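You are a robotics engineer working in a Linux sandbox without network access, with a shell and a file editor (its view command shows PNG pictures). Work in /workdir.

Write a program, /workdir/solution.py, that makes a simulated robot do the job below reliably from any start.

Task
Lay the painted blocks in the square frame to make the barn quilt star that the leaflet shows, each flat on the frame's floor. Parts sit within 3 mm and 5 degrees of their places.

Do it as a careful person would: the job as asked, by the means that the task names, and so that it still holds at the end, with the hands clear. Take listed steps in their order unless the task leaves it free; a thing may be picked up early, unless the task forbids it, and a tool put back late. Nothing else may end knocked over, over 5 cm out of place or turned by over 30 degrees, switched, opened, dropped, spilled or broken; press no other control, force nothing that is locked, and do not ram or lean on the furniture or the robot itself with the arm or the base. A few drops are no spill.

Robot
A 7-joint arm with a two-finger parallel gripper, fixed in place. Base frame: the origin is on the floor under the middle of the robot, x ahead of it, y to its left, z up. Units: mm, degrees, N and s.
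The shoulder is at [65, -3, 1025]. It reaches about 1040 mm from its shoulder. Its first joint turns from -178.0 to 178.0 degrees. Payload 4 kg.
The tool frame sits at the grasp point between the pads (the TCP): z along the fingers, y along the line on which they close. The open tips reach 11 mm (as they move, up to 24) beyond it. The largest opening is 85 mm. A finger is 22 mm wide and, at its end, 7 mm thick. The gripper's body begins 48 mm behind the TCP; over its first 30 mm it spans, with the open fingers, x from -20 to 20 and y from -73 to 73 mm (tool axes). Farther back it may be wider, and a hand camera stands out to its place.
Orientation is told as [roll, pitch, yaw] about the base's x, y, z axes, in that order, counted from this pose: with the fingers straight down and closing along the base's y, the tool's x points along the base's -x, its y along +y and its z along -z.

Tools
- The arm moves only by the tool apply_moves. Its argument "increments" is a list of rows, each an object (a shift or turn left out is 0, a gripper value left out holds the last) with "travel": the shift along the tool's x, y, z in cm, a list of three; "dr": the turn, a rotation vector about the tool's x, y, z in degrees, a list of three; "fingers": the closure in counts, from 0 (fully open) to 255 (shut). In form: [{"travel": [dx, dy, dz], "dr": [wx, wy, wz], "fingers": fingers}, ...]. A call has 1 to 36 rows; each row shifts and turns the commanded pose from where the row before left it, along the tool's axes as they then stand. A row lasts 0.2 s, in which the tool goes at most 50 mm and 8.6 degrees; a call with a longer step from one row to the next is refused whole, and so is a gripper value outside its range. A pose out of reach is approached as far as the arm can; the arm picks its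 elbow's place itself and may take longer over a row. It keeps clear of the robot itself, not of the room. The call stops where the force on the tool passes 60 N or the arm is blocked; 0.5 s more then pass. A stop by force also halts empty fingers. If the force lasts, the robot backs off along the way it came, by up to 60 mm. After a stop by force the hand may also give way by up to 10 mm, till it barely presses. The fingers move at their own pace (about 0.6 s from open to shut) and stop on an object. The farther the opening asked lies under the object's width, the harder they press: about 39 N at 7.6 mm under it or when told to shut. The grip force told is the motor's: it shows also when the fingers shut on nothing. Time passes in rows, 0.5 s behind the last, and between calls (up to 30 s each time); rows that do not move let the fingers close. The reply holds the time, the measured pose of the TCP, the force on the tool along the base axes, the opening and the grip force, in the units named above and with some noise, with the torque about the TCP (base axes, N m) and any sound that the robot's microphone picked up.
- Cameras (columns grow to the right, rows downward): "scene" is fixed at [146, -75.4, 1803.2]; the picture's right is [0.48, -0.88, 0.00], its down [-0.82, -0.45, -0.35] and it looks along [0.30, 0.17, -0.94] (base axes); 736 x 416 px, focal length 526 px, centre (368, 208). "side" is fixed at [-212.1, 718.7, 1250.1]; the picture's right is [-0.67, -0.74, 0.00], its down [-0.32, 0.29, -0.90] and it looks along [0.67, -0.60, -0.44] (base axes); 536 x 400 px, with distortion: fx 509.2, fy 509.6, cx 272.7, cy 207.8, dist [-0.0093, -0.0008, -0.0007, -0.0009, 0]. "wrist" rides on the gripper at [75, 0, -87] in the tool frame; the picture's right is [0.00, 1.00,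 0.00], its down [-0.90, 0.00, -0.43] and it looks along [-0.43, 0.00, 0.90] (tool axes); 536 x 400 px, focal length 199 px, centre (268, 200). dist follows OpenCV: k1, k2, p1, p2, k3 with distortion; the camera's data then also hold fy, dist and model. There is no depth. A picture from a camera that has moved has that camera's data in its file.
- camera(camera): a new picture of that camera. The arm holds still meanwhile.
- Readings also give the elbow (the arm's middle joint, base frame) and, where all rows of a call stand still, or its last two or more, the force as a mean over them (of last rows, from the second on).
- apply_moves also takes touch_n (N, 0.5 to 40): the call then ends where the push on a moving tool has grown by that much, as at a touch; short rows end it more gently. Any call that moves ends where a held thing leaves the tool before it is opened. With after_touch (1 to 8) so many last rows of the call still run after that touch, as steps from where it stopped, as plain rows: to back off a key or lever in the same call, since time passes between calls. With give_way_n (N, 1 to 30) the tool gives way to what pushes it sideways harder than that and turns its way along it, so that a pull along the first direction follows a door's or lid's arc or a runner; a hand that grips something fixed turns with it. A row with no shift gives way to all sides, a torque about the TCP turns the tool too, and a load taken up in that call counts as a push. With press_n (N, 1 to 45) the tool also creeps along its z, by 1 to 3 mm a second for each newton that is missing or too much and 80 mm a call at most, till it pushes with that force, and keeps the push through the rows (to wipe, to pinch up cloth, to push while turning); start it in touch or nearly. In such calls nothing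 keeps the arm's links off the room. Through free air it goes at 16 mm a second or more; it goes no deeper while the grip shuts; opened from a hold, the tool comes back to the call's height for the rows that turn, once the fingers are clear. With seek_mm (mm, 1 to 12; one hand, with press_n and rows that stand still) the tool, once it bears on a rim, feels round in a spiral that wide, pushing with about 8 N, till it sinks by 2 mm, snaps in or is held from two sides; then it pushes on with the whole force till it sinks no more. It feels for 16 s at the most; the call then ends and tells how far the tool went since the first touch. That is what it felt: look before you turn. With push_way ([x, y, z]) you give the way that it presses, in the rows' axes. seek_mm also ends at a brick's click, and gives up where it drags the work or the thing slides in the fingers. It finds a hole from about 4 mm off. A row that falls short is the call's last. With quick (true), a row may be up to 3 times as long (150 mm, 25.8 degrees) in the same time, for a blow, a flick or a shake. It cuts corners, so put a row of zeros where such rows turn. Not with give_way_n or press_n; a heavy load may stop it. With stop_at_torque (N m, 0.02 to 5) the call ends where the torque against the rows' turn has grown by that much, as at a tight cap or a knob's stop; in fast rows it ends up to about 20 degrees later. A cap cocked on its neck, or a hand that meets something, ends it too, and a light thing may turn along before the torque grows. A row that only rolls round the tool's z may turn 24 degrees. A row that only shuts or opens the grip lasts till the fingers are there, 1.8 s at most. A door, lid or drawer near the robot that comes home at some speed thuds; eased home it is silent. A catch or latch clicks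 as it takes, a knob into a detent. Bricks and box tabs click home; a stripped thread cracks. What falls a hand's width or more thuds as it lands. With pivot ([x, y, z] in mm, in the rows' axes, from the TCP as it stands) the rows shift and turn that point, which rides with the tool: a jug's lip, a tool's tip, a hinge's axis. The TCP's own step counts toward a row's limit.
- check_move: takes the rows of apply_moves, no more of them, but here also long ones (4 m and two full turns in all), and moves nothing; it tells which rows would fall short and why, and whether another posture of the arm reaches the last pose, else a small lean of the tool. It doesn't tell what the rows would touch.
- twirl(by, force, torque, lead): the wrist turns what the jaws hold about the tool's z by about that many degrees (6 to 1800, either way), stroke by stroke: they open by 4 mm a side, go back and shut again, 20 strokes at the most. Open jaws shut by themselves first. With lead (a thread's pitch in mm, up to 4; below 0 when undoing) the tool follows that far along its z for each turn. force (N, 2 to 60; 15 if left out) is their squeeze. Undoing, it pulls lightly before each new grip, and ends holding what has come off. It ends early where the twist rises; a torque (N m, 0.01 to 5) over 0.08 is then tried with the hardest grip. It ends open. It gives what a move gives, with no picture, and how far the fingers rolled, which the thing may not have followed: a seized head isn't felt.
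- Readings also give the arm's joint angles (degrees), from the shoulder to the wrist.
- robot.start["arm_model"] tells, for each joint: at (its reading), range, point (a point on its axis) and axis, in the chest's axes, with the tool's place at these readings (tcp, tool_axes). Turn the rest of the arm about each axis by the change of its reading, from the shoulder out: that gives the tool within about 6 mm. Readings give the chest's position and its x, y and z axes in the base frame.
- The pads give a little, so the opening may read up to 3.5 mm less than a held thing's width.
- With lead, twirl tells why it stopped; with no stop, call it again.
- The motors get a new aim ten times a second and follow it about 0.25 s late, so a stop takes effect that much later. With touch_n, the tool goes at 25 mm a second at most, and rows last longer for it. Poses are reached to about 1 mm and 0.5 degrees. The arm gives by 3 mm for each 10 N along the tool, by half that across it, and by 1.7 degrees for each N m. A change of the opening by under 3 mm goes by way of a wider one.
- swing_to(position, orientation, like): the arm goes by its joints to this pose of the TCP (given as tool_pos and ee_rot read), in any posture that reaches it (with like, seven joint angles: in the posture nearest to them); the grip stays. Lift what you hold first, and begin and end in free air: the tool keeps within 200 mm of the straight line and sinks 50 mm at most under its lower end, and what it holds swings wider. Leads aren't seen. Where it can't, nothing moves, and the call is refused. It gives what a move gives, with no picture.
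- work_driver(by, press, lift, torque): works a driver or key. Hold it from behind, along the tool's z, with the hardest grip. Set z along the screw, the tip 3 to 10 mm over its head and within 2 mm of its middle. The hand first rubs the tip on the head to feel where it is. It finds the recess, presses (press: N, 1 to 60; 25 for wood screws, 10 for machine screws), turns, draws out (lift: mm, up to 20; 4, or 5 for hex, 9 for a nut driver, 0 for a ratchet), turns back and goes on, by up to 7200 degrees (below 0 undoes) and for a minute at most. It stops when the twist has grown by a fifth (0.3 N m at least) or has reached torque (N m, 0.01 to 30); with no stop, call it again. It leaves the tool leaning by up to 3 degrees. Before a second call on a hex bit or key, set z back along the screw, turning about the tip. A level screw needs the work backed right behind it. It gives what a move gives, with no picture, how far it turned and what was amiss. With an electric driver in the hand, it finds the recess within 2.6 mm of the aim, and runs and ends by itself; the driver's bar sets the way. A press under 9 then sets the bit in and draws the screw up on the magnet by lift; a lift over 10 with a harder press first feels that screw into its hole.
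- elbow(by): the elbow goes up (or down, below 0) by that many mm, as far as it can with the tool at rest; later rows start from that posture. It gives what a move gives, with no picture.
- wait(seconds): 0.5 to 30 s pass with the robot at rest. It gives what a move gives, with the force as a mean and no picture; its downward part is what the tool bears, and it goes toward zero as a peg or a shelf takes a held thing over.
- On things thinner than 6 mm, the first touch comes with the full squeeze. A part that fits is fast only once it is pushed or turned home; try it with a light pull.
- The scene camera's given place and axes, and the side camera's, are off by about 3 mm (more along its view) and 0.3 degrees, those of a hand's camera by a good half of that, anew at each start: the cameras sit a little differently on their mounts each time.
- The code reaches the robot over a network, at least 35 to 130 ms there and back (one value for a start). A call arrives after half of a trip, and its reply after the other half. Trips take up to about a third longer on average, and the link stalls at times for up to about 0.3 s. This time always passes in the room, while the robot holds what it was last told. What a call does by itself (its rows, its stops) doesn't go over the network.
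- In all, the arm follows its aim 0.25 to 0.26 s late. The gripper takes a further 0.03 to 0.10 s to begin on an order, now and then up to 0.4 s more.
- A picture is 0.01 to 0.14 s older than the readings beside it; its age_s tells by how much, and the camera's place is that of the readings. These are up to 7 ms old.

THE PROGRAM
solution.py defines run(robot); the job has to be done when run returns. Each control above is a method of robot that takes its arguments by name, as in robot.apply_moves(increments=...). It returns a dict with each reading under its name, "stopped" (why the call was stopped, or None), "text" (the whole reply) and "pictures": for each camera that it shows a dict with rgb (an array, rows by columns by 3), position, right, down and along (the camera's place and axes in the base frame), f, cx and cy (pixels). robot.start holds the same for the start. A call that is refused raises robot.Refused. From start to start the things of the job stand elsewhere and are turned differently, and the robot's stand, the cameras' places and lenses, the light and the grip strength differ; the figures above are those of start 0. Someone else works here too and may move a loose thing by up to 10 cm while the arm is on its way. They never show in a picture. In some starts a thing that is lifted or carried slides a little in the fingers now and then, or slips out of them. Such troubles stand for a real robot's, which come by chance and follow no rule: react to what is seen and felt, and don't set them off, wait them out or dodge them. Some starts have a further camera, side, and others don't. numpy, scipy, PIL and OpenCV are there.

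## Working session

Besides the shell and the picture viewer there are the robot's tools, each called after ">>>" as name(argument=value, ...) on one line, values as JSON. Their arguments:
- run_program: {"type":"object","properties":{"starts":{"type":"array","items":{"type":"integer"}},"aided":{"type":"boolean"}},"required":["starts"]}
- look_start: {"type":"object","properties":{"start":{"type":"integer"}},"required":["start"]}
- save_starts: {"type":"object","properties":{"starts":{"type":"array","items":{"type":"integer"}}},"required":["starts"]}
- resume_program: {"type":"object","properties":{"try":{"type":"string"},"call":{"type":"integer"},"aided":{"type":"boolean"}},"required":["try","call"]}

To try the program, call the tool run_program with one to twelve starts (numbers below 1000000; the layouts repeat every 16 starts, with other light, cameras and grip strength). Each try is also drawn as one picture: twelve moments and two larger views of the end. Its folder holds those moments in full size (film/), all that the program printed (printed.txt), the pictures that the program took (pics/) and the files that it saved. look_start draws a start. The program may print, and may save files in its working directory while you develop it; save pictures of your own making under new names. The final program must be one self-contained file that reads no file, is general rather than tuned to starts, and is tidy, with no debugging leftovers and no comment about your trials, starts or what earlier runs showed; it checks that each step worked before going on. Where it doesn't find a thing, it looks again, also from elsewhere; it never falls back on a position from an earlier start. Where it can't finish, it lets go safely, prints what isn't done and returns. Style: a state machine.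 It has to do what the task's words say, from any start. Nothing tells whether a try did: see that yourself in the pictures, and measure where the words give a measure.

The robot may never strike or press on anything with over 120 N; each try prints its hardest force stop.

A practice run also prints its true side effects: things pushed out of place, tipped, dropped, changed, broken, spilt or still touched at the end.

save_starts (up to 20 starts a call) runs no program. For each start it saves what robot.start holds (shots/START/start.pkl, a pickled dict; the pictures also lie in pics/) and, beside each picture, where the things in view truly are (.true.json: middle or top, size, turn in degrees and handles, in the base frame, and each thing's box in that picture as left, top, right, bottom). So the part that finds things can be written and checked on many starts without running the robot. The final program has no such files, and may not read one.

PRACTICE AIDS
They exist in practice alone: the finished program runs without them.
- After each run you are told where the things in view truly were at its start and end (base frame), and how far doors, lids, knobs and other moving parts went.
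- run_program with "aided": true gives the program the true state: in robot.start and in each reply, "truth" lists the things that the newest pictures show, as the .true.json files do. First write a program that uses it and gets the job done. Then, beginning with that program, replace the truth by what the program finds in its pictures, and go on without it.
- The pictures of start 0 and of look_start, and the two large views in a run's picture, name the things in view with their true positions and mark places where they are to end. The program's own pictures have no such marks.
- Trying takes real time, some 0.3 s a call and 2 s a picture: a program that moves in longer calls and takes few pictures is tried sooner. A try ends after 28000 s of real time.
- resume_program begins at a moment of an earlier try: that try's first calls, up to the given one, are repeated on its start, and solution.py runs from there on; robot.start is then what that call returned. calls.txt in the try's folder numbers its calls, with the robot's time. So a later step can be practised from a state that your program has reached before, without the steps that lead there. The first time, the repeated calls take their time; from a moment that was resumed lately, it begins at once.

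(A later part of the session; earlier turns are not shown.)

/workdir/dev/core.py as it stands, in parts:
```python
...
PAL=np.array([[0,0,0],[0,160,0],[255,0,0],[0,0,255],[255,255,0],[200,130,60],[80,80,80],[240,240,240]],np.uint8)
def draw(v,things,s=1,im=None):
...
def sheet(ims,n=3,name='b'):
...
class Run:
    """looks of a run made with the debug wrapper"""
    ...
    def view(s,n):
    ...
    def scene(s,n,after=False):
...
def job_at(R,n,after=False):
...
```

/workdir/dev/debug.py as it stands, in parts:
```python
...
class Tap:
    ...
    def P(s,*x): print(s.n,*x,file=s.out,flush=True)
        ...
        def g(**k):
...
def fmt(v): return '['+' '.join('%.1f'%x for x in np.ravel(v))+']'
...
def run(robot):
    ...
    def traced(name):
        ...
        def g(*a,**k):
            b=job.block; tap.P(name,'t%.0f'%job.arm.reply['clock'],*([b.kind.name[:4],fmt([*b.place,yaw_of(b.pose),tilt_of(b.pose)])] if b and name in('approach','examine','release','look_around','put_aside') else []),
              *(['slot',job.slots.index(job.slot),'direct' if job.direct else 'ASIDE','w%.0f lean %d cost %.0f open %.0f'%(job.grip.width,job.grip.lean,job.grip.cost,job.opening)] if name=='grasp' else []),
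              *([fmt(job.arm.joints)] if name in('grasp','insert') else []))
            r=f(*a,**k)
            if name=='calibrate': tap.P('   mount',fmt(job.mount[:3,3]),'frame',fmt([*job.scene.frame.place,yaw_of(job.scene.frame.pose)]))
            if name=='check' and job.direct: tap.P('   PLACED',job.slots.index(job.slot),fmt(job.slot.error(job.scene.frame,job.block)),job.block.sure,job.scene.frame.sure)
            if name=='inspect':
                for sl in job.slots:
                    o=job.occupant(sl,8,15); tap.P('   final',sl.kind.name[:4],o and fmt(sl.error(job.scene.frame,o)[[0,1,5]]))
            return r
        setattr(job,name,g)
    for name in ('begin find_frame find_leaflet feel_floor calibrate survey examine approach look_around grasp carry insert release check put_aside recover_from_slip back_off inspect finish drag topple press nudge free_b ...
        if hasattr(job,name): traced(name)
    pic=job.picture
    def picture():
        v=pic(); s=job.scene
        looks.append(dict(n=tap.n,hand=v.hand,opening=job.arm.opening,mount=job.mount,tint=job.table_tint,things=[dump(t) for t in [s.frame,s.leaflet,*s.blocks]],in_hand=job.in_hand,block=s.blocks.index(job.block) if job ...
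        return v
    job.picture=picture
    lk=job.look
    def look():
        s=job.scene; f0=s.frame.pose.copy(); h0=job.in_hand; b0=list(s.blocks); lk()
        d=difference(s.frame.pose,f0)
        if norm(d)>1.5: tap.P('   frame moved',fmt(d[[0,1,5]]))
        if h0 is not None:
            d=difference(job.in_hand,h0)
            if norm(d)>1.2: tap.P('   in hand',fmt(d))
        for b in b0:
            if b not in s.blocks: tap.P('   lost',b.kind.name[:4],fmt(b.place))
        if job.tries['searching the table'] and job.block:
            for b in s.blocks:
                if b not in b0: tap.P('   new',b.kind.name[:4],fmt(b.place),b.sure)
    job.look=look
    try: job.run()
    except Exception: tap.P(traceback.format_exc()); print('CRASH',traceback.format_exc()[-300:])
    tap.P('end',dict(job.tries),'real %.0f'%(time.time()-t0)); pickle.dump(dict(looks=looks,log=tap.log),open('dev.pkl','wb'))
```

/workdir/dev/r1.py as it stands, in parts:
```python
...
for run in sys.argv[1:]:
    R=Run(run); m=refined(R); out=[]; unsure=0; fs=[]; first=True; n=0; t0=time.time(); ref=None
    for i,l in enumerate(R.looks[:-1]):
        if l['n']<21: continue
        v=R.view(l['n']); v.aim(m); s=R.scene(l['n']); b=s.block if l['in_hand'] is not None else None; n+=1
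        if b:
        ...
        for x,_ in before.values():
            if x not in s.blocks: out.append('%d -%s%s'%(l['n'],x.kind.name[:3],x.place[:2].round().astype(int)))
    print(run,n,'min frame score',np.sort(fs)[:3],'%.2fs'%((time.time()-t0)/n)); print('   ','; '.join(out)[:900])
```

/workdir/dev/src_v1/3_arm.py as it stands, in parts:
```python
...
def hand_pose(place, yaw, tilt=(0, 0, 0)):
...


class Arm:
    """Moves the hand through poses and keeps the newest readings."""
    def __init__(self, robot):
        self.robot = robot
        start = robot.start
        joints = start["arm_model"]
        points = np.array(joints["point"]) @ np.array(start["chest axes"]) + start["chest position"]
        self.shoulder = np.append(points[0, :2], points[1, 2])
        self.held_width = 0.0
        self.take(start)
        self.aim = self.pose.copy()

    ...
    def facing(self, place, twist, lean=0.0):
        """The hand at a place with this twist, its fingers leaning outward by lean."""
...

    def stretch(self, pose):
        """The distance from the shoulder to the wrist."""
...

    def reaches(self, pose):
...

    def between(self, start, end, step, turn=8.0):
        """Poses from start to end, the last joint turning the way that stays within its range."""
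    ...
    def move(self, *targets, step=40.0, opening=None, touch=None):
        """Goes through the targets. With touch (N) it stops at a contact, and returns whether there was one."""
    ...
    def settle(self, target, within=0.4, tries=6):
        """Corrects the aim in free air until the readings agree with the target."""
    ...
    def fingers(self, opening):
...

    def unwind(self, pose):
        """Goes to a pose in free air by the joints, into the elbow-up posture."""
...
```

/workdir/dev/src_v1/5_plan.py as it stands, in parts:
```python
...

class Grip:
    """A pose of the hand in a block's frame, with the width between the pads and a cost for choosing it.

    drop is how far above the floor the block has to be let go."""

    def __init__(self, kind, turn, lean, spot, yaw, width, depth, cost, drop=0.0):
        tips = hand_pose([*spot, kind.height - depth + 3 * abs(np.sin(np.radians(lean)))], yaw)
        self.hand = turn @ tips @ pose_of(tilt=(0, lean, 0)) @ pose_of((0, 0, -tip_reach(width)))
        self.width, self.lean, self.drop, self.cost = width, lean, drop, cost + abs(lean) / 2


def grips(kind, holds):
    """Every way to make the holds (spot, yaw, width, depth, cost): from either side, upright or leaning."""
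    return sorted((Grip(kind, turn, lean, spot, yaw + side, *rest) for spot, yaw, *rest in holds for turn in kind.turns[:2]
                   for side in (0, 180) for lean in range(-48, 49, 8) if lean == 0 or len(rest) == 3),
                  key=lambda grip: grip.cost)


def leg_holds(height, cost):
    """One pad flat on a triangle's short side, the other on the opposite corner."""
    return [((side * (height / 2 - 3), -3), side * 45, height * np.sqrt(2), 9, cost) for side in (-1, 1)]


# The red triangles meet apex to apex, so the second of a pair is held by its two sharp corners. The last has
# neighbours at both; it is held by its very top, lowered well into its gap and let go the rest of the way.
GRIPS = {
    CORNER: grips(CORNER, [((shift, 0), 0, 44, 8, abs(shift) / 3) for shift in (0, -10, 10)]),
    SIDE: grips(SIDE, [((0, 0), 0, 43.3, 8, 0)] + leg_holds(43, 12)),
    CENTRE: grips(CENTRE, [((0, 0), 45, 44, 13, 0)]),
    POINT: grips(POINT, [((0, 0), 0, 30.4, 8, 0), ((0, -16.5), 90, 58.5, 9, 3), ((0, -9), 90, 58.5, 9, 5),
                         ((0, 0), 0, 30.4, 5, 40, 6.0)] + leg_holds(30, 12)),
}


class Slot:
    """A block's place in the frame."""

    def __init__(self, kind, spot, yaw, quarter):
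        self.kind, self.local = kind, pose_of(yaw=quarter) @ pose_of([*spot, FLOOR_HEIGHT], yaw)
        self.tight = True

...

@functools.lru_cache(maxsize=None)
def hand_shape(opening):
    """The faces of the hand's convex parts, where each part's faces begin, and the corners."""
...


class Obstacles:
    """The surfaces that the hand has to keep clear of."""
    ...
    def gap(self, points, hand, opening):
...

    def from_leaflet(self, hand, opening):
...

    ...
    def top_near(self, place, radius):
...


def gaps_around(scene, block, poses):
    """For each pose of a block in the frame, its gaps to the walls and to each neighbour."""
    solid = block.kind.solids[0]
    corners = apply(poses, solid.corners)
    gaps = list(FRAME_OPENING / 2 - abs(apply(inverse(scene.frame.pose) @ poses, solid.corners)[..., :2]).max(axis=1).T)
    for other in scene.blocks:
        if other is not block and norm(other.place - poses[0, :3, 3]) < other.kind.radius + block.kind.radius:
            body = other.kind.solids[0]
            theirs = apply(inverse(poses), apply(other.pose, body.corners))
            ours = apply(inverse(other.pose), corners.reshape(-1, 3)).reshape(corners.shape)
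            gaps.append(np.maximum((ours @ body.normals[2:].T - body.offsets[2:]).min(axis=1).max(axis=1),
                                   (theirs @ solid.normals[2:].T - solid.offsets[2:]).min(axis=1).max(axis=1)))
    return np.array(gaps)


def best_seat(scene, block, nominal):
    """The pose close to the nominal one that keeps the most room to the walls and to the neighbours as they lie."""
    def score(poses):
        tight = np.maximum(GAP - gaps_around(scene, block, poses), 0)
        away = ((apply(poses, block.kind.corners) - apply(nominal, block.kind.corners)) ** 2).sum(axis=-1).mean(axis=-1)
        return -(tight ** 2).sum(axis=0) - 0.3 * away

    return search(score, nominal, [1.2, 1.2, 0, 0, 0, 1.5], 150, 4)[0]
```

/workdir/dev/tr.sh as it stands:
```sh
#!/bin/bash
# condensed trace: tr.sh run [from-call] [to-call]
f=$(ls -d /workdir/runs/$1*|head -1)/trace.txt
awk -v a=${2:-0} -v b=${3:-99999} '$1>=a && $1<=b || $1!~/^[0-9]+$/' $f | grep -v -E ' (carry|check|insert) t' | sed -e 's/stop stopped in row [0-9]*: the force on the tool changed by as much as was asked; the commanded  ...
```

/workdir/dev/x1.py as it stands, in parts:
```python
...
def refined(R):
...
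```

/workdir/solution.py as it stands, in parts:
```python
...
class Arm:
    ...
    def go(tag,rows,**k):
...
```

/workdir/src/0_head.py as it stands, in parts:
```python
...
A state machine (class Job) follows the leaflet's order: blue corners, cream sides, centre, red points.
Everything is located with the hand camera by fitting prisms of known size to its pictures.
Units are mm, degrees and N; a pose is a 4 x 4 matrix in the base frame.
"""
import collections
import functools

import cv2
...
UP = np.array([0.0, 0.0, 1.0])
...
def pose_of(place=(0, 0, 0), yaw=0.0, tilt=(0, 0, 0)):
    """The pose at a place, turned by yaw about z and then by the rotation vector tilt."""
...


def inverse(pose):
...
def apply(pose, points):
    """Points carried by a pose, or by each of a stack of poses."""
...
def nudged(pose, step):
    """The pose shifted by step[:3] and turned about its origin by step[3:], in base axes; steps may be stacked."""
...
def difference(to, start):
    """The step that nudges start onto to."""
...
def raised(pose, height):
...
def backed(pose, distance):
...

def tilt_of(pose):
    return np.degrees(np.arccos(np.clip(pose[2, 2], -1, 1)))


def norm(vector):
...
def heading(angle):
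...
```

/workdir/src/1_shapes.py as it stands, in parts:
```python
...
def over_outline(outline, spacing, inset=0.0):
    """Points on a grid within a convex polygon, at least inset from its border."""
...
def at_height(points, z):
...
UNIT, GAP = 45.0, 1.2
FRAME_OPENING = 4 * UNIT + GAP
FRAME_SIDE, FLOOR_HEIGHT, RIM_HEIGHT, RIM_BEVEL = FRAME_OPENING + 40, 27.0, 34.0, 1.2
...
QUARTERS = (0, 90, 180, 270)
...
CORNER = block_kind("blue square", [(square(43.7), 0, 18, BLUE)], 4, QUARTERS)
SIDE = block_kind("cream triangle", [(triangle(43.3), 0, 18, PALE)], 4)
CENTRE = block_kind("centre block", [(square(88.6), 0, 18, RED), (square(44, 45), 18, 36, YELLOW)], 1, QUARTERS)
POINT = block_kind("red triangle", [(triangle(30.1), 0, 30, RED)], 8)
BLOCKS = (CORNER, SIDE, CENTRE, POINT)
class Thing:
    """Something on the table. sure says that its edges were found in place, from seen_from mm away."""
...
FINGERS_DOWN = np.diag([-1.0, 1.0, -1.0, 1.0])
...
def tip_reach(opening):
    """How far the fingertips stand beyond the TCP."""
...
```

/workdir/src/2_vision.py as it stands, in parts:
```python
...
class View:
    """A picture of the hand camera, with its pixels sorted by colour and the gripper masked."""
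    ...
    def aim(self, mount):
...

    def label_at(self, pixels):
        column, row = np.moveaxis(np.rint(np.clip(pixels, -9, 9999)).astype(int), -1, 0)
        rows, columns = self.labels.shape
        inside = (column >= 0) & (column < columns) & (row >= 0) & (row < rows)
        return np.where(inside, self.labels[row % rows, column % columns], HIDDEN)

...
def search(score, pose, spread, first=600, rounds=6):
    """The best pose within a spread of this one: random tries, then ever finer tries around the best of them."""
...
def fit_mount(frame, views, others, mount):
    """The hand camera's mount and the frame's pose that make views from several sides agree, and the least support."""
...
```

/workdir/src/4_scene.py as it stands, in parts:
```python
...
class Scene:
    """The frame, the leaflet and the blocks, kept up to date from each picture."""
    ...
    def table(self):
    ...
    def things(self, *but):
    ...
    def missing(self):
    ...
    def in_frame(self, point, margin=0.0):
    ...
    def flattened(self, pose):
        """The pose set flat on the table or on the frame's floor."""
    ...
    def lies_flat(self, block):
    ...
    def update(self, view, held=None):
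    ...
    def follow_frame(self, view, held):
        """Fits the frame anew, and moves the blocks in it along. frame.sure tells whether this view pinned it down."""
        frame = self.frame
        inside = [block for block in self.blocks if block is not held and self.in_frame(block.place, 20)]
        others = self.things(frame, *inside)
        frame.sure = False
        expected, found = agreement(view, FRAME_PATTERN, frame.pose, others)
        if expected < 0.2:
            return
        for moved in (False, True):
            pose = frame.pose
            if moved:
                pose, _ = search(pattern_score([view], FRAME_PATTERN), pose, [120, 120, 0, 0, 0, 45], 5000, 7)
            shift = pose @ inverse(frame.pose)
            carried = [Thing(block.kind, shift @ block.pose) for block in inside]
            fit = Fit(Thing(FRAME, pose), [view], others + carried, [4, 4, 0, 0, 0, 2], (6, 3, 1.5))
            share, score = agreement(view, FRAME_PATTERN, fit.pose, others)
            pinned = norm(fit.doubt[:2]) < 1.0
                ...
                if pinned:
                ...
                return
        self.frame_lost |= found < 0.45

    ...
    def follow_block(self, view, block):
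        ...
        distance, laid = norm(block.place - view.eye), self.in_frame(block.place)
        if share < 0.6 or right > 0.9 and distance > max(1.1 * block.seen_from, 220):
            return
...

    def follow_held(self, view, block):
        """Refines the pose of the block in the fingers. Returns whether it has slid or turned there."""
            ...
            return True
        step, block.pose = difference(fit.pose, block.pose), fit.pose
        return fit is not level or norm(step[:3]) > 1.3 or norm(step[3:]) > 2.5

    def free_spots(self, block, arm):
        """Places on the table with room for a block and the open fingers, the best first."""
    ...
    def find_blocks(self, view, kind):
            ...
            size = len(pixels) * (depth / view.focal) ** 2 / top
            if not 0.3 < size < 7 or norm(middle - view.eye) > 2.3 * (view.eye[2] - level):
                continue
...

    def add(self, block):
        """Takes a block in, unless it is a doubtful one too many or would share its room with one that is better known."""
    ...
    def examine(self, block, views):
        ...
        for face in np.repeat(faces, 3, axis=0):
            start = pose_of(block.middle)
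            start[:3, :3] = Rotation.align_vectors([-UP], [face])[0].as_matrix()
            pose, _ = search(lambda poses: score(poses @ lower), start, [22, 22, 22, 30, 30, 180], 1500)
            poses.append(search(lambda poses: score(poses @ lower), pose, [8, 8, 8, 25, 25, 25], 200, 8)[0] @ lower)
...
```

```bash
cd /workdir/dev; python - <<'EOF'
s=open('r1.py').read()
s=s.replace("ref=None\n    for i,l","ref=None; TT=np.zeros((221,221),bool)\n    for i,l").replace("        if l['n']<21: continue\n","        if l['n']<6: continue\n").replace("b=s.block if","s.tabletop=TT; b=s.block if").replace("    for i,l in enumerate(R.looks[:-1]):\n","    for i,l in enumerate(R.looks[:-1]):\n        if not l['things'][1]: continue\n")
s=s.replace("if x not in s.blocks: out.append","if x not in s.blocks and x.kind is not SIDE: out.append")
open('r1.py','w').write(s)
EOF
(python r1.py 012_start0 012_start1 012_start3 012_start4 > /tmp/a.txt &  python r1.py 012_start5 012_start6 012_start7 012_start8 > /tmp/b.txt; wait); cat /tmp/a.txt /tmp/b.txt
python - <<'EOF'
from core import *
ims=[]
for run,n in (('012_start3',608),('012_start8',328),('012_start8',335),('012_start8',418),('012_start3',182),('012_start5',69)):
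    R=Run(run); v=R.view(n); s=R.scene(n)
    if s.in_hand is not None: s.block.pose=v.hand@s.in_hand
    ims.append(draw(v,s.things()))
sheet(ims,3)
EOF
```

```text
012_start0 155 min frame score [0.7  0.7  0.71] 0.19s
    87 +blu[ 400 -235]; 328 +cre[599 106]; 578 slid
012_start1 145 min frame score [0.77 0.78 0.81] 0.22s
    508 +red[ 676 -351]; 508 -red[ 620 -384]; 688 +cre[538  79]; 690 +cre[537  80]; 692 +cre[531  81]
012_start3 179 min frame score [0.45 0.64 0.69] 0.22s
    32 +red[866 336]; 182 -cen[483 218]; 200 +cen[482 219]; 242 +cre[336 127]; 244 ?cre; 293 ?cre; 347 ?cre; 433 -cen[483 219]; 608 LOST 0.45
012_start4 203 min frame score [0.63 0.63 0.64] 0.13s
    149 -cen[ 326 -137]; 149 -cen[ 326 -137]
012_start5 139 min frame score [0.69 0.71 0.75] 0.26s
    69 -cen[373 -97]; 81 +cen[374 -95]; 92 +cre[ 533 -101]; 688 -cen[374 -97]
012_start6 124 min frame score [0.59 0.66 0.77] 0.20s
    12 -red[295 329]; 12 -blu[ 328 -280]
012_start7 130 min frame score [0.6  0.65 0.76] 0.19s
    
012_start8 132 min frame score [0.64 0.74 0.76] 0.19s
    328 slid; 335 slid; 337 slid; 418 -red[392 152]; 423 +red[391 153]; 448 -red[209 779]
```

View /workdir/v/b.png

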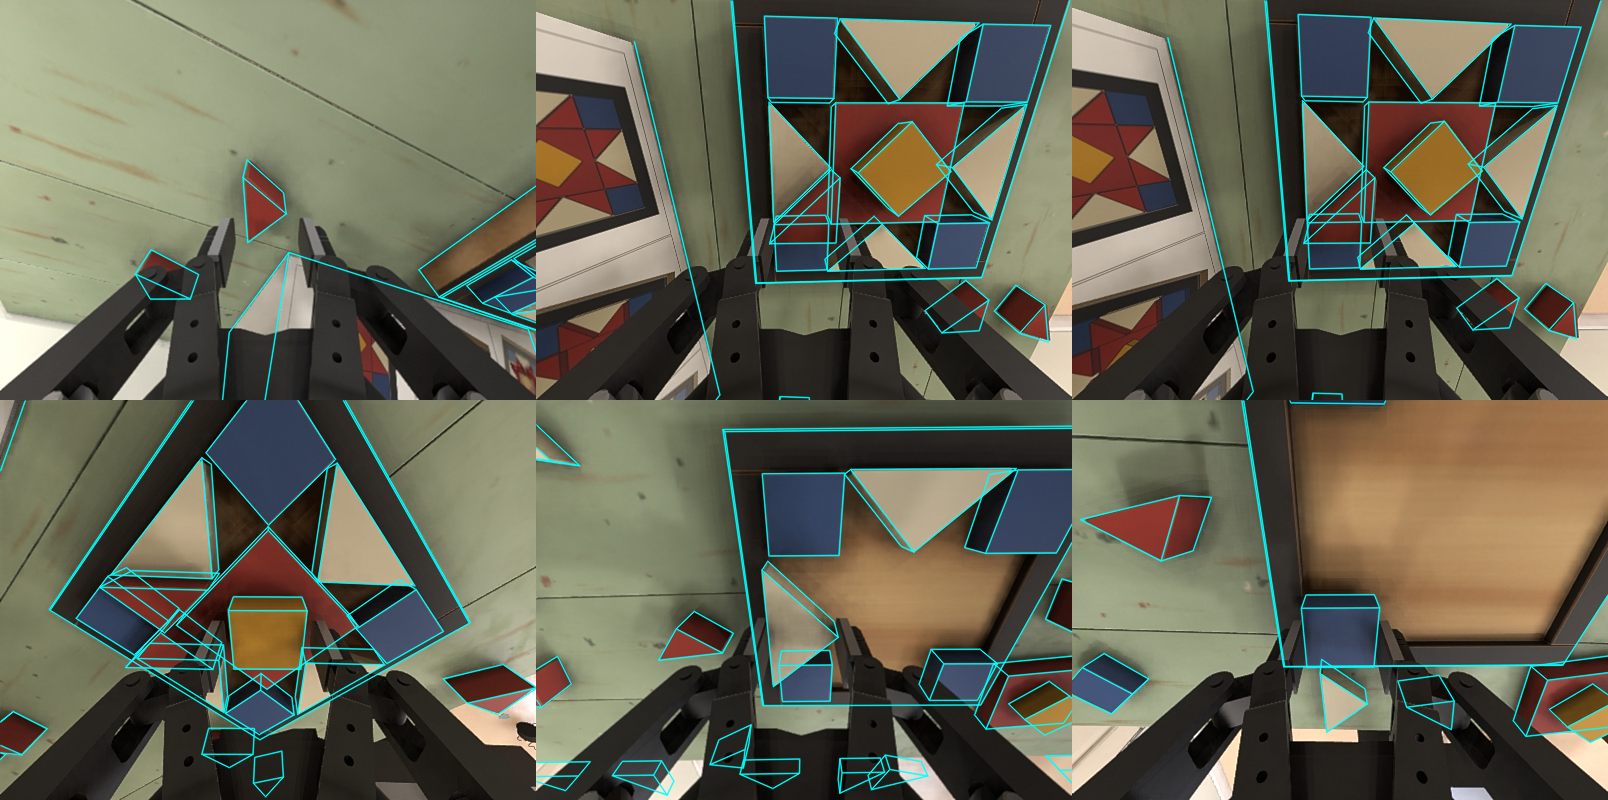

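```bash
cd /workdir/dev; ./tr.sh 012_start8 315 425; python - <<'EOF'
from x1 import *
R=Run('012_start8'); m=refined(R); ims=[]; ref=None
for n in (317,322,324,326,328,335,337,418):
    v=R.view(n); v.aim(m); s=R.scene(n); b=s.block
    if s.in_hand is not None:
        if ref is None: ref=s.in_hand
        b.pose=v.hand@ref; o=s.things(b)
        f=Fit(b,[v],o,[1.5, 1.5, 0.3, 0.3, 0.3, 2]); g=Fit(b,[v],o,[3,3,3,5,5,5],(5,3,2,1.5)); print(v.n,round(f.support,2),difference(f.pose,b.pose),round(g.support,2),difference(g.pose,b.pose))
    if n in(322,328,418):
        ims.append(cv2.resize(v.rgb.astype(np.uint8),None,fx=2.5,fy=2.5)[350:750,450:900]); ims.append(cv2.resize(PAL[v.labels],None,fx=2.5,fy=2.5,interpolation=0)[350:750,450:900])
sheet(ims[::2]+ims[1::2],3)
EOF
```

```text
315 in hand [-1.2 -0.8 1.4 1.9 -0.6 0.9]
324 touch [493.8, 468.5, 825.7] [-0.1, 0.7, 0.9]
328 in hand [0.3 -1.1 -0.2 0.1 0.2 0.4]
333 touch [493.7, 468.0, 825.5] [-0.5, 1.0, 0.2]
335 in hand [-0.3 1.3 0.1 0.0 -0.0 -0.1]
337 in hand [0.3 -1.2 -0.1 0.1 0.2 0.4]
348 touch [493.8, 468.5, 811.3] [-0.3, -1.1, 0.6]
348 release t419 red [494.7 456.0 788.9 92.2 0.4]
352 PLACED 9 [-0.0 -0.5 0.0 0.0 0.0 0.3] True True
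352 approach t423 red [600.9 230.1 740.1 -36.1 0.0]
354 frame moved [-1.6 0.0 -0.1]
354 grasp t427 slot 10 direct w58 lean 0 cost 3 open 70
367 frame moved [2.0 0.2 -0.1]
381 touch [445.5, 455.2, 822.7] [0.1, 0.5, -0.3]
391 touch [445.8, 456.9, 823.2] [-0.3, -0.1, 0.0]
408 touch [446.3, 455.4, 807.5] [0.0, 0.3, 0.1]
408 release t485 red [460.7 455.0 801.0 -87.0 0.1]
412 PLACED 10 [0.7 1.1 0.0 0.0 0.0 0.3] True True
412 approach t488 cent [479.2 389.4 767.1 -41.1 0.0]
414 grasp t491 slot 8 direct w44 lean 0 cost 0 open 56
418 lost red [392.1 151.8 740.1]
423 new red [392.3 152.2 740.1] True
317 0.89 [ 0.09  0.21 -0.04  0.01  0.03 -0.33] 0.92 [-0.22  0.45 -0.82  0.28  0.04 -0.38]
326 0.95 [ 0.36  0.3  -0.03  0.02 -0.04 -0.19] 0.86 [ 2.07  0.42 -0.62 -0.74 -3.72 -0.47]
326 0.95 [ 0.36  0.3  -0.03  0.02 -0.04 -0.19] 0.86 [ 2.07  0.42 -0.62 -0.74 -3.72 -0.47]
326 0.95 [ 0.36  0.3  -0.03  0.02 -0.04 -0.19] 0.86 [ 2.07  0.42 -0.62 -0.74 -3.72 -0.47]
328 0.89 [ 0.51  0.58 -0.02  0.01 -0.04 -0.93] 0.87 [ 1.8   0.36 -0.37 -0.28 -3.04 -0.08]
335 0.94 [ 0.1   0.2  -0.04  0.01  0.04 -0.17] 0.95 [-0.21  0.35 -0.79  0.07  0.02 -0.2 ]
337 0.75 [ 1.18  0.92  0.03  0.01 -0.21 -0.67] 0.87 [ 1.42  1.   -0.41  0.83 -2.23 -0.93]
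```

View /workdir/v/b.png

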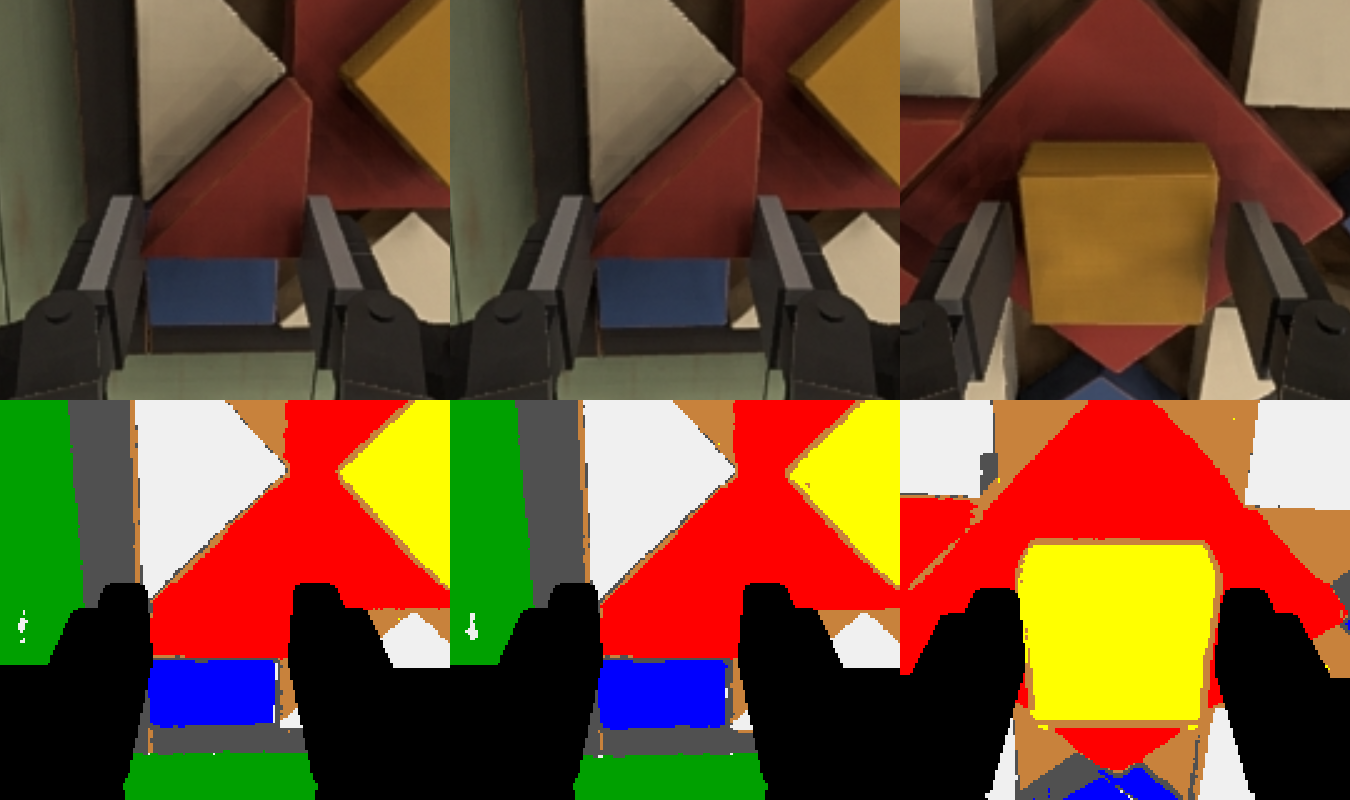

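```bash
cd /workdir; cat > /tmp/edit5.py <<'EOF'
s=open('src/4_scene.py').read()
s=s.replace('''        step, block.pose = difference(fit.pose, block.pose), fit.pose
        return fit is not level or norm(step[:3]) > 1.3 or norm(step[3:]) > 2.5
''','''        step = difference(fit.pose, block.pose)
        slid = fit is not level or norm(step[:3]) > 1.6 or norm(step[3:]) > 2.5
        poor_contrast = self.in_frame(block.place, 20) and not slid
        block.pose = nudged(block.pose, step * (0.4 if poor_contrast else 1.0))
        return slid
''')
s=s.replace("self.frame_lost |= found < 0.45","self.frame_lost |= found < 0.45 and view.looks_down_on(frame.place)")
s=s.replace("if share < 0.6 or right > 0.9 and distance > max(1.1 * block.seen_from, 220):","if share < 0.6 or not view.looks_down_on(block.place) or right > 0.9 and distance > max(1.1 * block.seen_from, 220):")
s=s.replace("if not 0.3 < size < 7 or norm(middle - view.eye) > 2.3 * (view.eye[2] - level):","if not 0.3 < size < 7 or not view.looks_down_on(middle):")
open('src/4_scene.py','w').write(s)
s=open('src/2_vision.py').read()
s=s.replace('''    def label_at(self''','''    def looks_down_on(self, point):
        return norm(point - self.eye) < 2.1 * (self.eye[2] - point[2])

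    def label_at(self''')
open('src/2_vision.py','w').write(s)

s=open('src/5_plan.py').read()
i=s.index('class Grip:'); j=s.index('@functools.lru_cache')
s=s[:i]+'''class Grip:
    """A pose of the hand in a block's frame, the width between the pads and a cost for choosing it.

    down is the direction in the block's frame that points at the table when the block is set down there."""

    def __init__(self, tips, width, cost, down=-UP):
        self.hand, self.width, self.down = backed(tips, tip_reach(width)), width, down
        self.lean = angle_between(tips[:3, 2], down)
        self.cost = cost + self.lean / 2


def top_grips(kind, holds):
    """Every way to make the holds (spot, yaw, width, depth, cost) from above: from either side, upright or leaning."""
    return [Grip(turn @ hand_pose([*spot, kind.height - depth + 3 * abs(np.sin(np.radians(lean)))], yaw + side)
                 @ pose_of(tilt=(0, lean, 0)), width, cost)
            for spot, yaw, width, depth, cost in holds for turn in kind.turns[:2]
            for side in (0, 180) for lean in range(-48, 49, 8)]


def face_grips(kind):
    """Grips on the two flat faces of a block that lies on its side. It is set down tipped so far that it sinks flat."""
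    middle = kind.solids[0].middle
    downs = at_height(over_outline(kind.outline, 1.5, 4), 0) - middle
    downs /= norm(downs)[:, None]
    grips = []
    for angle in range(0, 360, 15):
        lean = angle_between(downs, heading(angle))
        down = downs[np.argmin(angle_between(downs, -UP) + 4 * np.maximum(lean - 42, 0))]
        grips += [Grip(pose_of(middle, angle) @ pose_of(tilt=(0, 90, 0)) @ pose_of((0, 0, -1), side), kind.height, 25, down)
                  for side in (-90, 90)]
    return grips


def leg_holds(height, cost):
    """One pad flat on a triangle's short side, the other on the opposite corner."""
    return [((side * (height / 2 - 3), -3), side * 45, height * np.sqrt(2), 9, cost) for side in (-1, 1)]


# The red triangles meet apex to apex, so the second of a pair is held by its two sharp corners. The last has
# neighbours at all its corners; it is held by its very top, lowered well into its gap and let go the rest of the way.
GRIPS = {kind: sorted(grips, key=lambda grip: grip.cost) for kind, grips in {
    CORNER: top_grips(CORNER, [((shift, 0), 0, 44, 8, abs(shift) / 3) for shift in (0, -10, 10)]) + face_grips(CORNER),
    SIDE: top_grips(SIDE, [((0, 0), 0, 43.3, 8, 0)] + leg_holds(43, 12)) + face_grips(SIDE),
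    CENTRE: top_grips(CENTRE, [((0, 0), 45, 44, 13, 0)]),
    POINT: top_grips(POINT, [((0, 0), 0, 30.4, 8, 0), ((0, 0), 0, 30.4, 5.5, 2), ((0, -19), 90, 58.5, 9, 3),
                             ((0, -9), 90, 58.5, 9, 6)] + leg_holds(30, 14)) + face_grips(POINT),
}.items()}


class Slot:
    """A block's place in the frame, and the aim, which lies a little outward to leave more room for the red points."""

    def __init__(self, kind, quarter, spot, yaw, outward):
        self.kind = kind
        self.place, self.aim = (pose_of(yaw=quarter) @ pose_of([*point, FLOOR_HEIGHT], yaw)
                                for point in (spot, np.add(spot, outward)))

    def nearest(self, frame, block, local):
        """Of the like poses that the place or the aim stands for, the one nearest to the block."""
        return min((frame.pose @ local @ turn for turn in self.kind.turns),
                   key=lambda pose: norm(difference(block.pose, pose)[3:]))

    def holds(self, frame, block, shift, turn):
        error = difference(block.pose, self.nearest(frame, block, self.place))
        return block.kind is self.kind and norm(error[:3]) < shift and norm(error[3:]) < turn


def star():
    """The places in the leaflet's order, the red points going once round the star."""
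    side = 2 * UNIT - (GAP + SIDE.corners[:, 0].max()) / 2
    inward = UNIT / 2 - (GAP + POINT.corners[:, 0].max()) / np.sqrt(8)
    return ([Slot(CORNER, quarter, (1.5 * UNIT, 1.5 * UNIT), 0, (0.9, 0.9)) for quarter in QUARTERS]
            + [Slot(SIDE, quarter, (side, 0), 90, (1.1, 0)) for quarter in QUARTERS]
            + [Slot(CENTRE, 0, (0, 0), 0, (0, 0))]
            + [Slot(POINT, quarter, *place) for quarter in QUARTERS
               for place in (((UNIT + inward, UNIT - inward), 45, (0.6, 0.3)),
                             ((UNIT - inward, UNIT + inward), -135, (0.3, 0.6)))])


'''+s[j:]
i=s.index('def gaps_around')
s=s[:i]+'''def gaps_around(scene, block, poses):
    """For each pose of a block in the frame, its gaps to the walls and to each neighbour."""
    solid = block.kind.solids[0]
    corners = apply(poses, solid.corners)
    gaps = list(FRAME_OPENING / 2 - abs(apply(inverse(scene.frame.pose) @ poses, solid.corners)[..., :2]).max(axis=1).T)
    for other in neighbours(scene, block, poses[0]):
        body = other.kind.solids[0]
        theirs = apply(inverse(poses), apply(other.pose, body.corners))
        ours = apply(inverse(other.pose), corners.reshape(-1, 3)).reshape(corners.shape)
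        gaps.append(np.maximum((ours @ body.normals[2:].T - body.offsets[2:]).min(axis=1).max(axis=1),
                               (theirs @ solid.normals[2:].T - solid.offsets[2:]).min(axis=1).max(axis=1)))
    return np.array(gaps)


def neighbours(scene, block, pose):
    """The blocks that lie close beside a block at this pose."""
    points = apply(pose, block.kind.points)
    return [other for other in scene.blocks if other is not block and other.distance(points).min() < 7]


def best_seat(scene, block, aim):
    """The pose close to the aim that keeps the most room to the walls and to the neighbours, and its narrowest gap."""
    def score(poses):
        tight = np.maximum(2.0 - gaps_around(scene, block, poses), 0)
        away = ((apply(poses, block.kind.corners) - apply(aim, block.kind.corners)) ** 2).sum(axis=-1).mean(axis=-1)
        return -(tight ** 2).sum(axis=0) - 0.25 * away

    pose, _ = search(score, aim, [1.5, 1.5, 0, 0, 0, 1.5], 150, 4)
    return pose, gaps_around(scene, block, pose[None]).min()
'''
open('src/5_plan.py','w').write(s)
s=open('src/0_head.py').read()
s=s.replace('''def tilt_of(pose):
    return np.degrees(np.arccos(np.clip(pose[2, 2], -1, 1)))
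''','''def angle_between(directions, direction):
    return np.degrees(np.arccos(np.clip(directions @ direction, -1, 1)))


def tilt_of(pose):
    return angle_between(pose[:3, 2], UP)


def set_down(direction):
    """The least turn that makes a direction point down."""
    pose = np.eye(4)
    pose[:3, :3] = Rotation.align_vectors([-UP], [direction])[0].as_matrix()
    return pose
''').replace('import collections\n','import collections\nimport contextlib\n')
open('src/0_head.py','w').write(s)
s=open('src/4_scene.py').read()
s=s.replace('''            start = pose_of(block.middle)
            start[:3, :3] = Rotation.align_vectors([-UP], [face])[0].as_matrix()
''','''            start = pose_of(block.middle) @ set_down(face)
''')
open('src/4_scene.py','w').write(s)
EOF
python /tmp/edit5.py
cat > src/6_job.py <<'EOF'

# ---------------------------------------------------------------- the job

class GiveUp(Exception):
    """The job cannot be finished."""


class Job:
    """The state machine: each state is a method that returns the next state."""

    TWIST_LIMIT, LEAN_LIMIT = 165, 52
    TOUCH = 2.5
    IN_PLACE, NEARLY_IN_PLACE = (2.3, 3.8), (7.0, 12.0)  # mm and degrees
    DROP_COST = 30
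    RETRY_OFFSETS = [(0, 0), (0, 0), (0.6, 0.6), (-0.6, -0.6), (0.6, -0.6), (-0.6, 0.6)]

    def __init__(self, robot):
        self.robot, self.arm, self.scene = robot, Arm(robot), Scene()
        picture = robot.start["pictures"]["wrist"]
        camera = pose_of(picture["position"])
        camera[:3, :3] = Rotation.from_matrix(np.transpose([picture[axis] for axis in ("right", "down", "along")])).as_matrix()
        self.mount = inverse(self.arm.pose) @ camera
        self.table_tint = np.array([-0.05, -0.22])
        self.slots = star()
        self.slot = self.block = self.goal = None
        self.grip = self.in_hand = None
        self.direct, self.opening = True, 85.0
        self.slid = self.measured = False
        self.tries = collections.Counter()
        self.setbacks = collections.Counter()

    def run(self):
        state = self.begin
        while state:
            try:
                self.count("steps", 900)
                state = state()
            except Slipped:
                state = self.recover_from_slip
            except (Blocked, self.robot.Refused):
                state = self.back_off
            except GiveUp as reason:
                state = self.give_up(reason)

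    def count(self, what, limit):
        self.tries[what] += 1
        if self.tries[what] > limit:
            raise GiveUp(f"too many {what}")

    # ---- looking and travelling

    @property
    def held(self):
        return self.block if self.in_hand is not None else None

    def picture(self):
        picture = self.robot.camera(camera="wrist")["pictures"]["wrist"]
        view = View(picture, self.arm.pose, self.arm.opening, self.mount, self.table_tint)
        self.table_tint = view.table_tint
        return view

    def look(self):
        """Takes a picture and brings the scene, and the held block's place in the hand, up to date."""
        view = self.picture()
        if self.held:
            self.held.pose = self.arm.pose @ self.in_hand
            self.slid |= self.scene.follow_held(view, self.held)
            self.in_hand = inverse(self.arm.pose) @ self.held.pose
        self.scene.update(view, self.held)
        return view

    def look_from_three_sides(self, point, height):
        views = []
        for twist in sorted((-100, 0, 100), reverse=bool(self.arm.twist(self.arm.aim) > 0)):
            self.travel(self.looking_at(point, height, twist), opening=85)
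            views.append(self.look())
        return views

    def obstacles(self):
        return Obstacles(self.scene, self.held)

    def hover(self, hand, obstacles=None):
        """The pose raised as far as needed for the hand, and what it holds, to pass over everything there."""
        scene = self.scene
        corners, radius = apply(hand, hand_shape(40)[2]), 65
        if self.held:
            corners = np.vstack([corners, apply(hand @ self.in_hand, self.held.kind.corners)])
            radius = max(radius, self.held.kind.radius + 35)
        usual = scene.table + CENTRE.height + FLOOR_HEIGHT * scene.in_frame(hand[:3, 3], radius)
        top = max((obstacles or self.obstacles()).top_near(hand[:3, 3], radius), usual)
        return raised(hand, max(0.0, top + 10 - corners[:, 2].min()))

    def travel(self, end, opening=None):
        """Goes to a pose, over the things on the table and round the leaflet and the robot's own stand."""
        arm, obstacles = self.arm, self.obstacles()
        straight = [arm.aim] + arm.between(arm.aim, end, 30)
        aside = np.cross(UP, end[:3, 3] - arm.aim[:3, 3])
        aside /= max(norm(aside), 1.0)
        routes = []
        for bend in (0, -60, 60, -120, 120, -180, 180, -260, 260):
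            bends = bend * np.sin(np.linspace(0, np.pi, len(straight)))
            route = [self.hover(nudged(pose, [*(aside * size), 0, 0, 0]), obstacles) for pose, size in zip(straight, bends)]
            margin = min(min(obstacles.from_leaflet(pose, 85) - 10, (arm.stretch(pose) - 265) / 2, (725 - arm.stretch(pose)) / 2,
                             (arm.bearing(pose[:3, 3])[1] - 230) / 2) for pose in route[1:-1] or route)
            routes.append((margin, route))
            if margin > 0:
                break
        arm.move(*max(routes, key=lambda item: item[0])[1], end, opening=opening)

    def reach_cost(self, hand):
        """What speaks against working at a pose; infinite where the arm cannot."""
        arm = self.arm
        twist, lean = abs(arm.twist(hand)), tilt_of(hand @ FINGERS_DOWN)
        if not (arm.reaches(hand) and arm.reaches(raised(hand, 45))) or twist + lean > self.TWIST_LIMIT or lean > self.LEAN_LIMIT:
            return np.inf
        return twist / 100 + max(0.0, twist - 130) / 8 + lean / 8

    def looking_at(self, point, height, twist):
        """A pose within reach from which the camera, at this height over a point, has it in full view."""
        bearing, distance = self.arm.bearing(point)
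        obstacles = self.obstacles()
        for short in range(0, 400, 20):
            lean = np.degrees(np.arctan2(short, height))
            hand = self.arm.facing(self.arm.shoulder * [1, 1, 0] + (max(distance, 330) - short) * heading(bearing)
                                   + (point[2] + height - 88) * UP, twist, min(lean, 35))
            hand = hand @ pose_of((-75 + 0.25 * height, 0, 0))
            if self.arm.reaches(hand) and obstacles.from_leaflet(hand, 85) > 5:
                return hand
        return self.overview(bearing)

    def overview(self, bearing, lean=12.0, distance=450.0):
        """A pose high over the table."""
        return self.arm.facing(self.arm.shoulder + distance * heading(bearing) + 85 * UP, 0, lean)

    # ---- getting ready

    def begin(self):
        arm = self.arm
        arm.move(raised(arm.aim, max(0.0, arm.shoulder[2] + 105 - arm.aim[2, 3])), opening=85)
        arm.unwind(raised(self.overview(25, 0, 400), 20))
        return self.find_frame

    def find_frame(self):
        scene = self.scene
        for distance, lean in ((450, 12), (380, 0), (500, 22)):
            for bearing in (25, 0, 50, -30, 80, -60, -90, 110):
                self.arm.move(self.overview(bearing, lean, distance))
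                scene.find_frame(self.picture())
                if scene.frame:
                    return self.find_leaflet
        raise GiveUp("the frame was not found")

    def find_leaflet(self):
        scene = self.scene
        bearing = self.arm.bearing(scene.frame.place)[0]
        for aside, lean, distance in ((0, 20, 470), (-15, 25, 500), (15, 25, 500), (0, 10, 400), (-35, 25, 450), (35, 25, 450)):
            self.arm.move(self.overview(bearing + aside, lean, distance))
            view = self.picture()
            scene.find_leaflet(view)
            if scene.leaflet:
                scene.update(view)
                return self.feel_floor
        raise GiveUp("the leaflet was not found")

    def feel_floor(self):
        """Touches the frame's floor, so that all heights are known against the fingertips."""
        self.count("tries to feel the frame's floor", 6)
        arm, scene = self.arm, self.scene
        self.travel(self.looking_at(scene.frame.place, 260, 0), opening=0)
        self.look()
        floor = arm.facing(scene.frame.place + (FLOOR_HEIGHT + tip_reach(0)) * UP, 0)
        self.travel(raised(floor, 22))
        touched = arm.move(raised(floor, -14), step=1.5, touch=self.TOUCH)
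        tips = arm.pose[:3, 3] - tip_reach(0) * UP
        arm.move(raised(floor, 90))
        self.look()
        if not (touched and scene.frame.sure and scene.in_frame(tips, -20)):
            return self.feel_floor
        scene.blocks, rise = [], tips[2] - FLOOR_HEIGHT - scene.table
        for thing in scene.things():
            thing.pose = raised(thing.pose, rise)
        return self.calibrate

    def calibrate(self):
        """Finds how the camera sits on the hand, from views of the frame from all sides."""
        self.count("tries to calibrate the camera", 5)
        scene, views = self.scene, []
        for twist, height, aside in ((130, 215, 0), (75, 175, 90), (20, 150, -90), (-20, 250, 120), (-75, 215, -100), (-130, 175, 0)):
            hand = self.looking_at(scene.frame.place + RIM_HEIGHT * UP, height, twist)
            shifted = hand @ pose_of((0, aside, 0))
            self.travel(shifted if self.arm.reaches(shifted) and self.obstacles().from_leaflet(shifted, 85) > 5 else hand, opening=85)
            views.append(self.picture())
        mount, pose, support = fit_mount(scene.frame, views, [scene.leaflet], self.mount)
        if support < 0.55:
            self.travel(self.overview(self.arm.bearing(pose[:3, 3])[0]))
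            self.look()
            return self.calibrate
        self.mount, scene.frame.pose, scene.blocks = mount, pose, []
        for view in views:
            scene.update(view)
        return self.survey

    def survey(self):
        """Looks over the table until every block is known, from other places each time round."""
        self.count("searches of the table", 12)
        scene, rounds = self.scene, self.tries["searches of the table"]
        bearing = self.arm.bearing(scene.frame.place)[0] + (-9, 0, 9)[rounds % 3]
        for number, (aside, lean, distance) in enumerate(((-28, 18, 470), (0, 5, 420), (28, 18, 470), (24, 30, 600), (50, 0, 430),
                                                          (-24, 30, 600), (-50, 0, 430), (0, 0, 310))):
            self.travel(self.overview(bearing + aside, lean, distance), opening=85)
            self.look()
            if not scene.missing() and (number >= 2 or rounds > 1):
                break
        return self.choose

    def regain_frame(self):
        """Looks from high up for the frame, which is not where it was."""
        self.count("searches for the frame", 12)
        bearing = self.arm.bearing(self.scene.frame.place)[0]
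        for aside, lean, distance in ((0, 5, 420), (-15, 15, 480), (15, 15, 480), (0, 0, 330)):
            self.travel(self.overview(bearing + aside, lean, distance))
            self.look()
            if not self.scene.frame_lost:
                return self.carry if self.held else self.choose
        return self.regain_frame

    # ---- choosing what to move

    def occupant(self, slot, limits):
        scene = self.scene
        return next((block for block in scene.blocks if scene.lies_flat(block) and slot.holds(scene.frame, block, *limits)), None)

    def choose(self):
        """Decides what comes next: a block to put right, one to take out of the way or the next one to lay."""
        scene = self.scene
        if scene.frame_lost:
            return self.regain_frame
        laid = {self.occupant(slot, self.NEARLY_IN_PLACE): slot for slot in self.slots}
        laid.pop(None, None)
        self.slot = next((slot for slot in self.slots if slot not in laid.values()), None)
        doubtful = [block for block in laid if not block.sure]
        askew = [block for block, slot in laid.items() if not slot.holds(scene.frame, block, *self.IN_PLACE)] or self.crowding(laid)
        if (doubtful or askew or not self.slot) and not self.measured:
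            return self.measure
        if doubtful:
            self.block = doubtful[0]
            return self.examine
        if askew:
            self.block = min(askew, key=lambda block: self.setbacks[block])
            self.goal = laid[self.block].nearest(scene.frame, self.block, laid[self.block].aim)
            return self.slide
        if not self.slot:
            return self.finish
        loose = [block for block in scene.blocks if block not in laid]
        wanted = ([block for block in loose if scene.in_frame(block.middle, 25)]
                  or [block for block in loose if block.kind is self.slot.kind])
        return self.choose_among(wanted) if wanted else self.survey

    def crowding(self, laid):
        """The laid block that most narrows the next slot, where that has become too tight."""
        scene = self.scene
        if not self.slot:
            return []
        next_block = Thing(self.slot.kind, scene.frame.pose @ self.slot.aim)
        beside = [block for block in neighbours(scene, next_block, next_block.pose) if block in laid and self.setbacks[block] < 2]
        if not beside or best_seat(scene, next_block, next_block.pose)[1] > 0.8:
            return []
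        return [min(beside, key=lambda block: block.distance(apply(next_block.pose, next_block.kind.points)).min())]

    def choose_among(self, wanted):
        """Picks the block that is easiest to lay, else one that can be taken to a better place."""
        wanted.sort(key=lambda block: norm(block.place - self.scene.frame.place) + 200 * self.setbacks[block])
        for direct, limit in ((True, self.DROP_COST), (True, np.inf), (False, np.inf)):
            for self.block in wanted:
                if self.block.sure and self.plan(direct) < limit:
                    return self.approach
        for self.block in wanted:
            if not self.block.sure:
                return self.examine
        return self.make_room

    def seat(self, hold, width, obstacles):
        """The best way to lay a block in the slot, with the hand at hold in its frame.

        Returns the cost, the block's pose and how far above the floor it has to be let go."""
        options = [(np.inf, None, 0)]
        for turn in self.slot.kind.turns:
            pose = self.scene.frame.pose @ self.slot.aim @ turn
            cost = self.reach_cost(pose @ hold)
            for drop in (0, 5, 8, 11) if cost < np.inf else ():
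                room = obstacles.room(raised(pose @ hold, drop), width + 4.5)
                if room > 0.7:
                    options.append((cost + 3 * max(0.0, 2.5 - room) + (drop and self.DROP_COST + drop), pose, drop))
        return min(options, key=lambda option: option[0])

    def laying_cost(self, grip, obstacles):
        return self.seat(grip.hand, grip.width, obstacles)[0] if grip.lean < 20 else np.inf

    def plan(self, direct):
        """Chooses a grip on the block, one that also lays it in its slot or one that only lifts it, and returns its cost."""
        block, best = self.block, np.inf
        if direct and (block.kind is not self.slot.kind or not self.scene.lies_flat(block)):
            return best
        obstacles = Obstacles(self.scene, block)
        for grip in GRIPS[block.kind]:
            hand = block.pose @ grip.hand
            if grip.cost > best or grip.lean > (20 if direct else self.LEAN_LIMIT - 1):
                continue
            cost = (grip.cost + 4 * self.setbacks[grip] + self.reach_cost(hand)
                    + min(norm(difference(hand, self.arm.aim)[3:]) / 30, 1))
            if cost >= best:
                continue
            room, opening = max((obstacles.room(hand, grip.width + spare) - (12 - spare) / 4, grip.width + spare)
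                                for spare in (5, 12))
            cost += 2 * max(0.0, 5 - room) + (0 if room > -0.7 else np.inf)
            if direct and cost < best:
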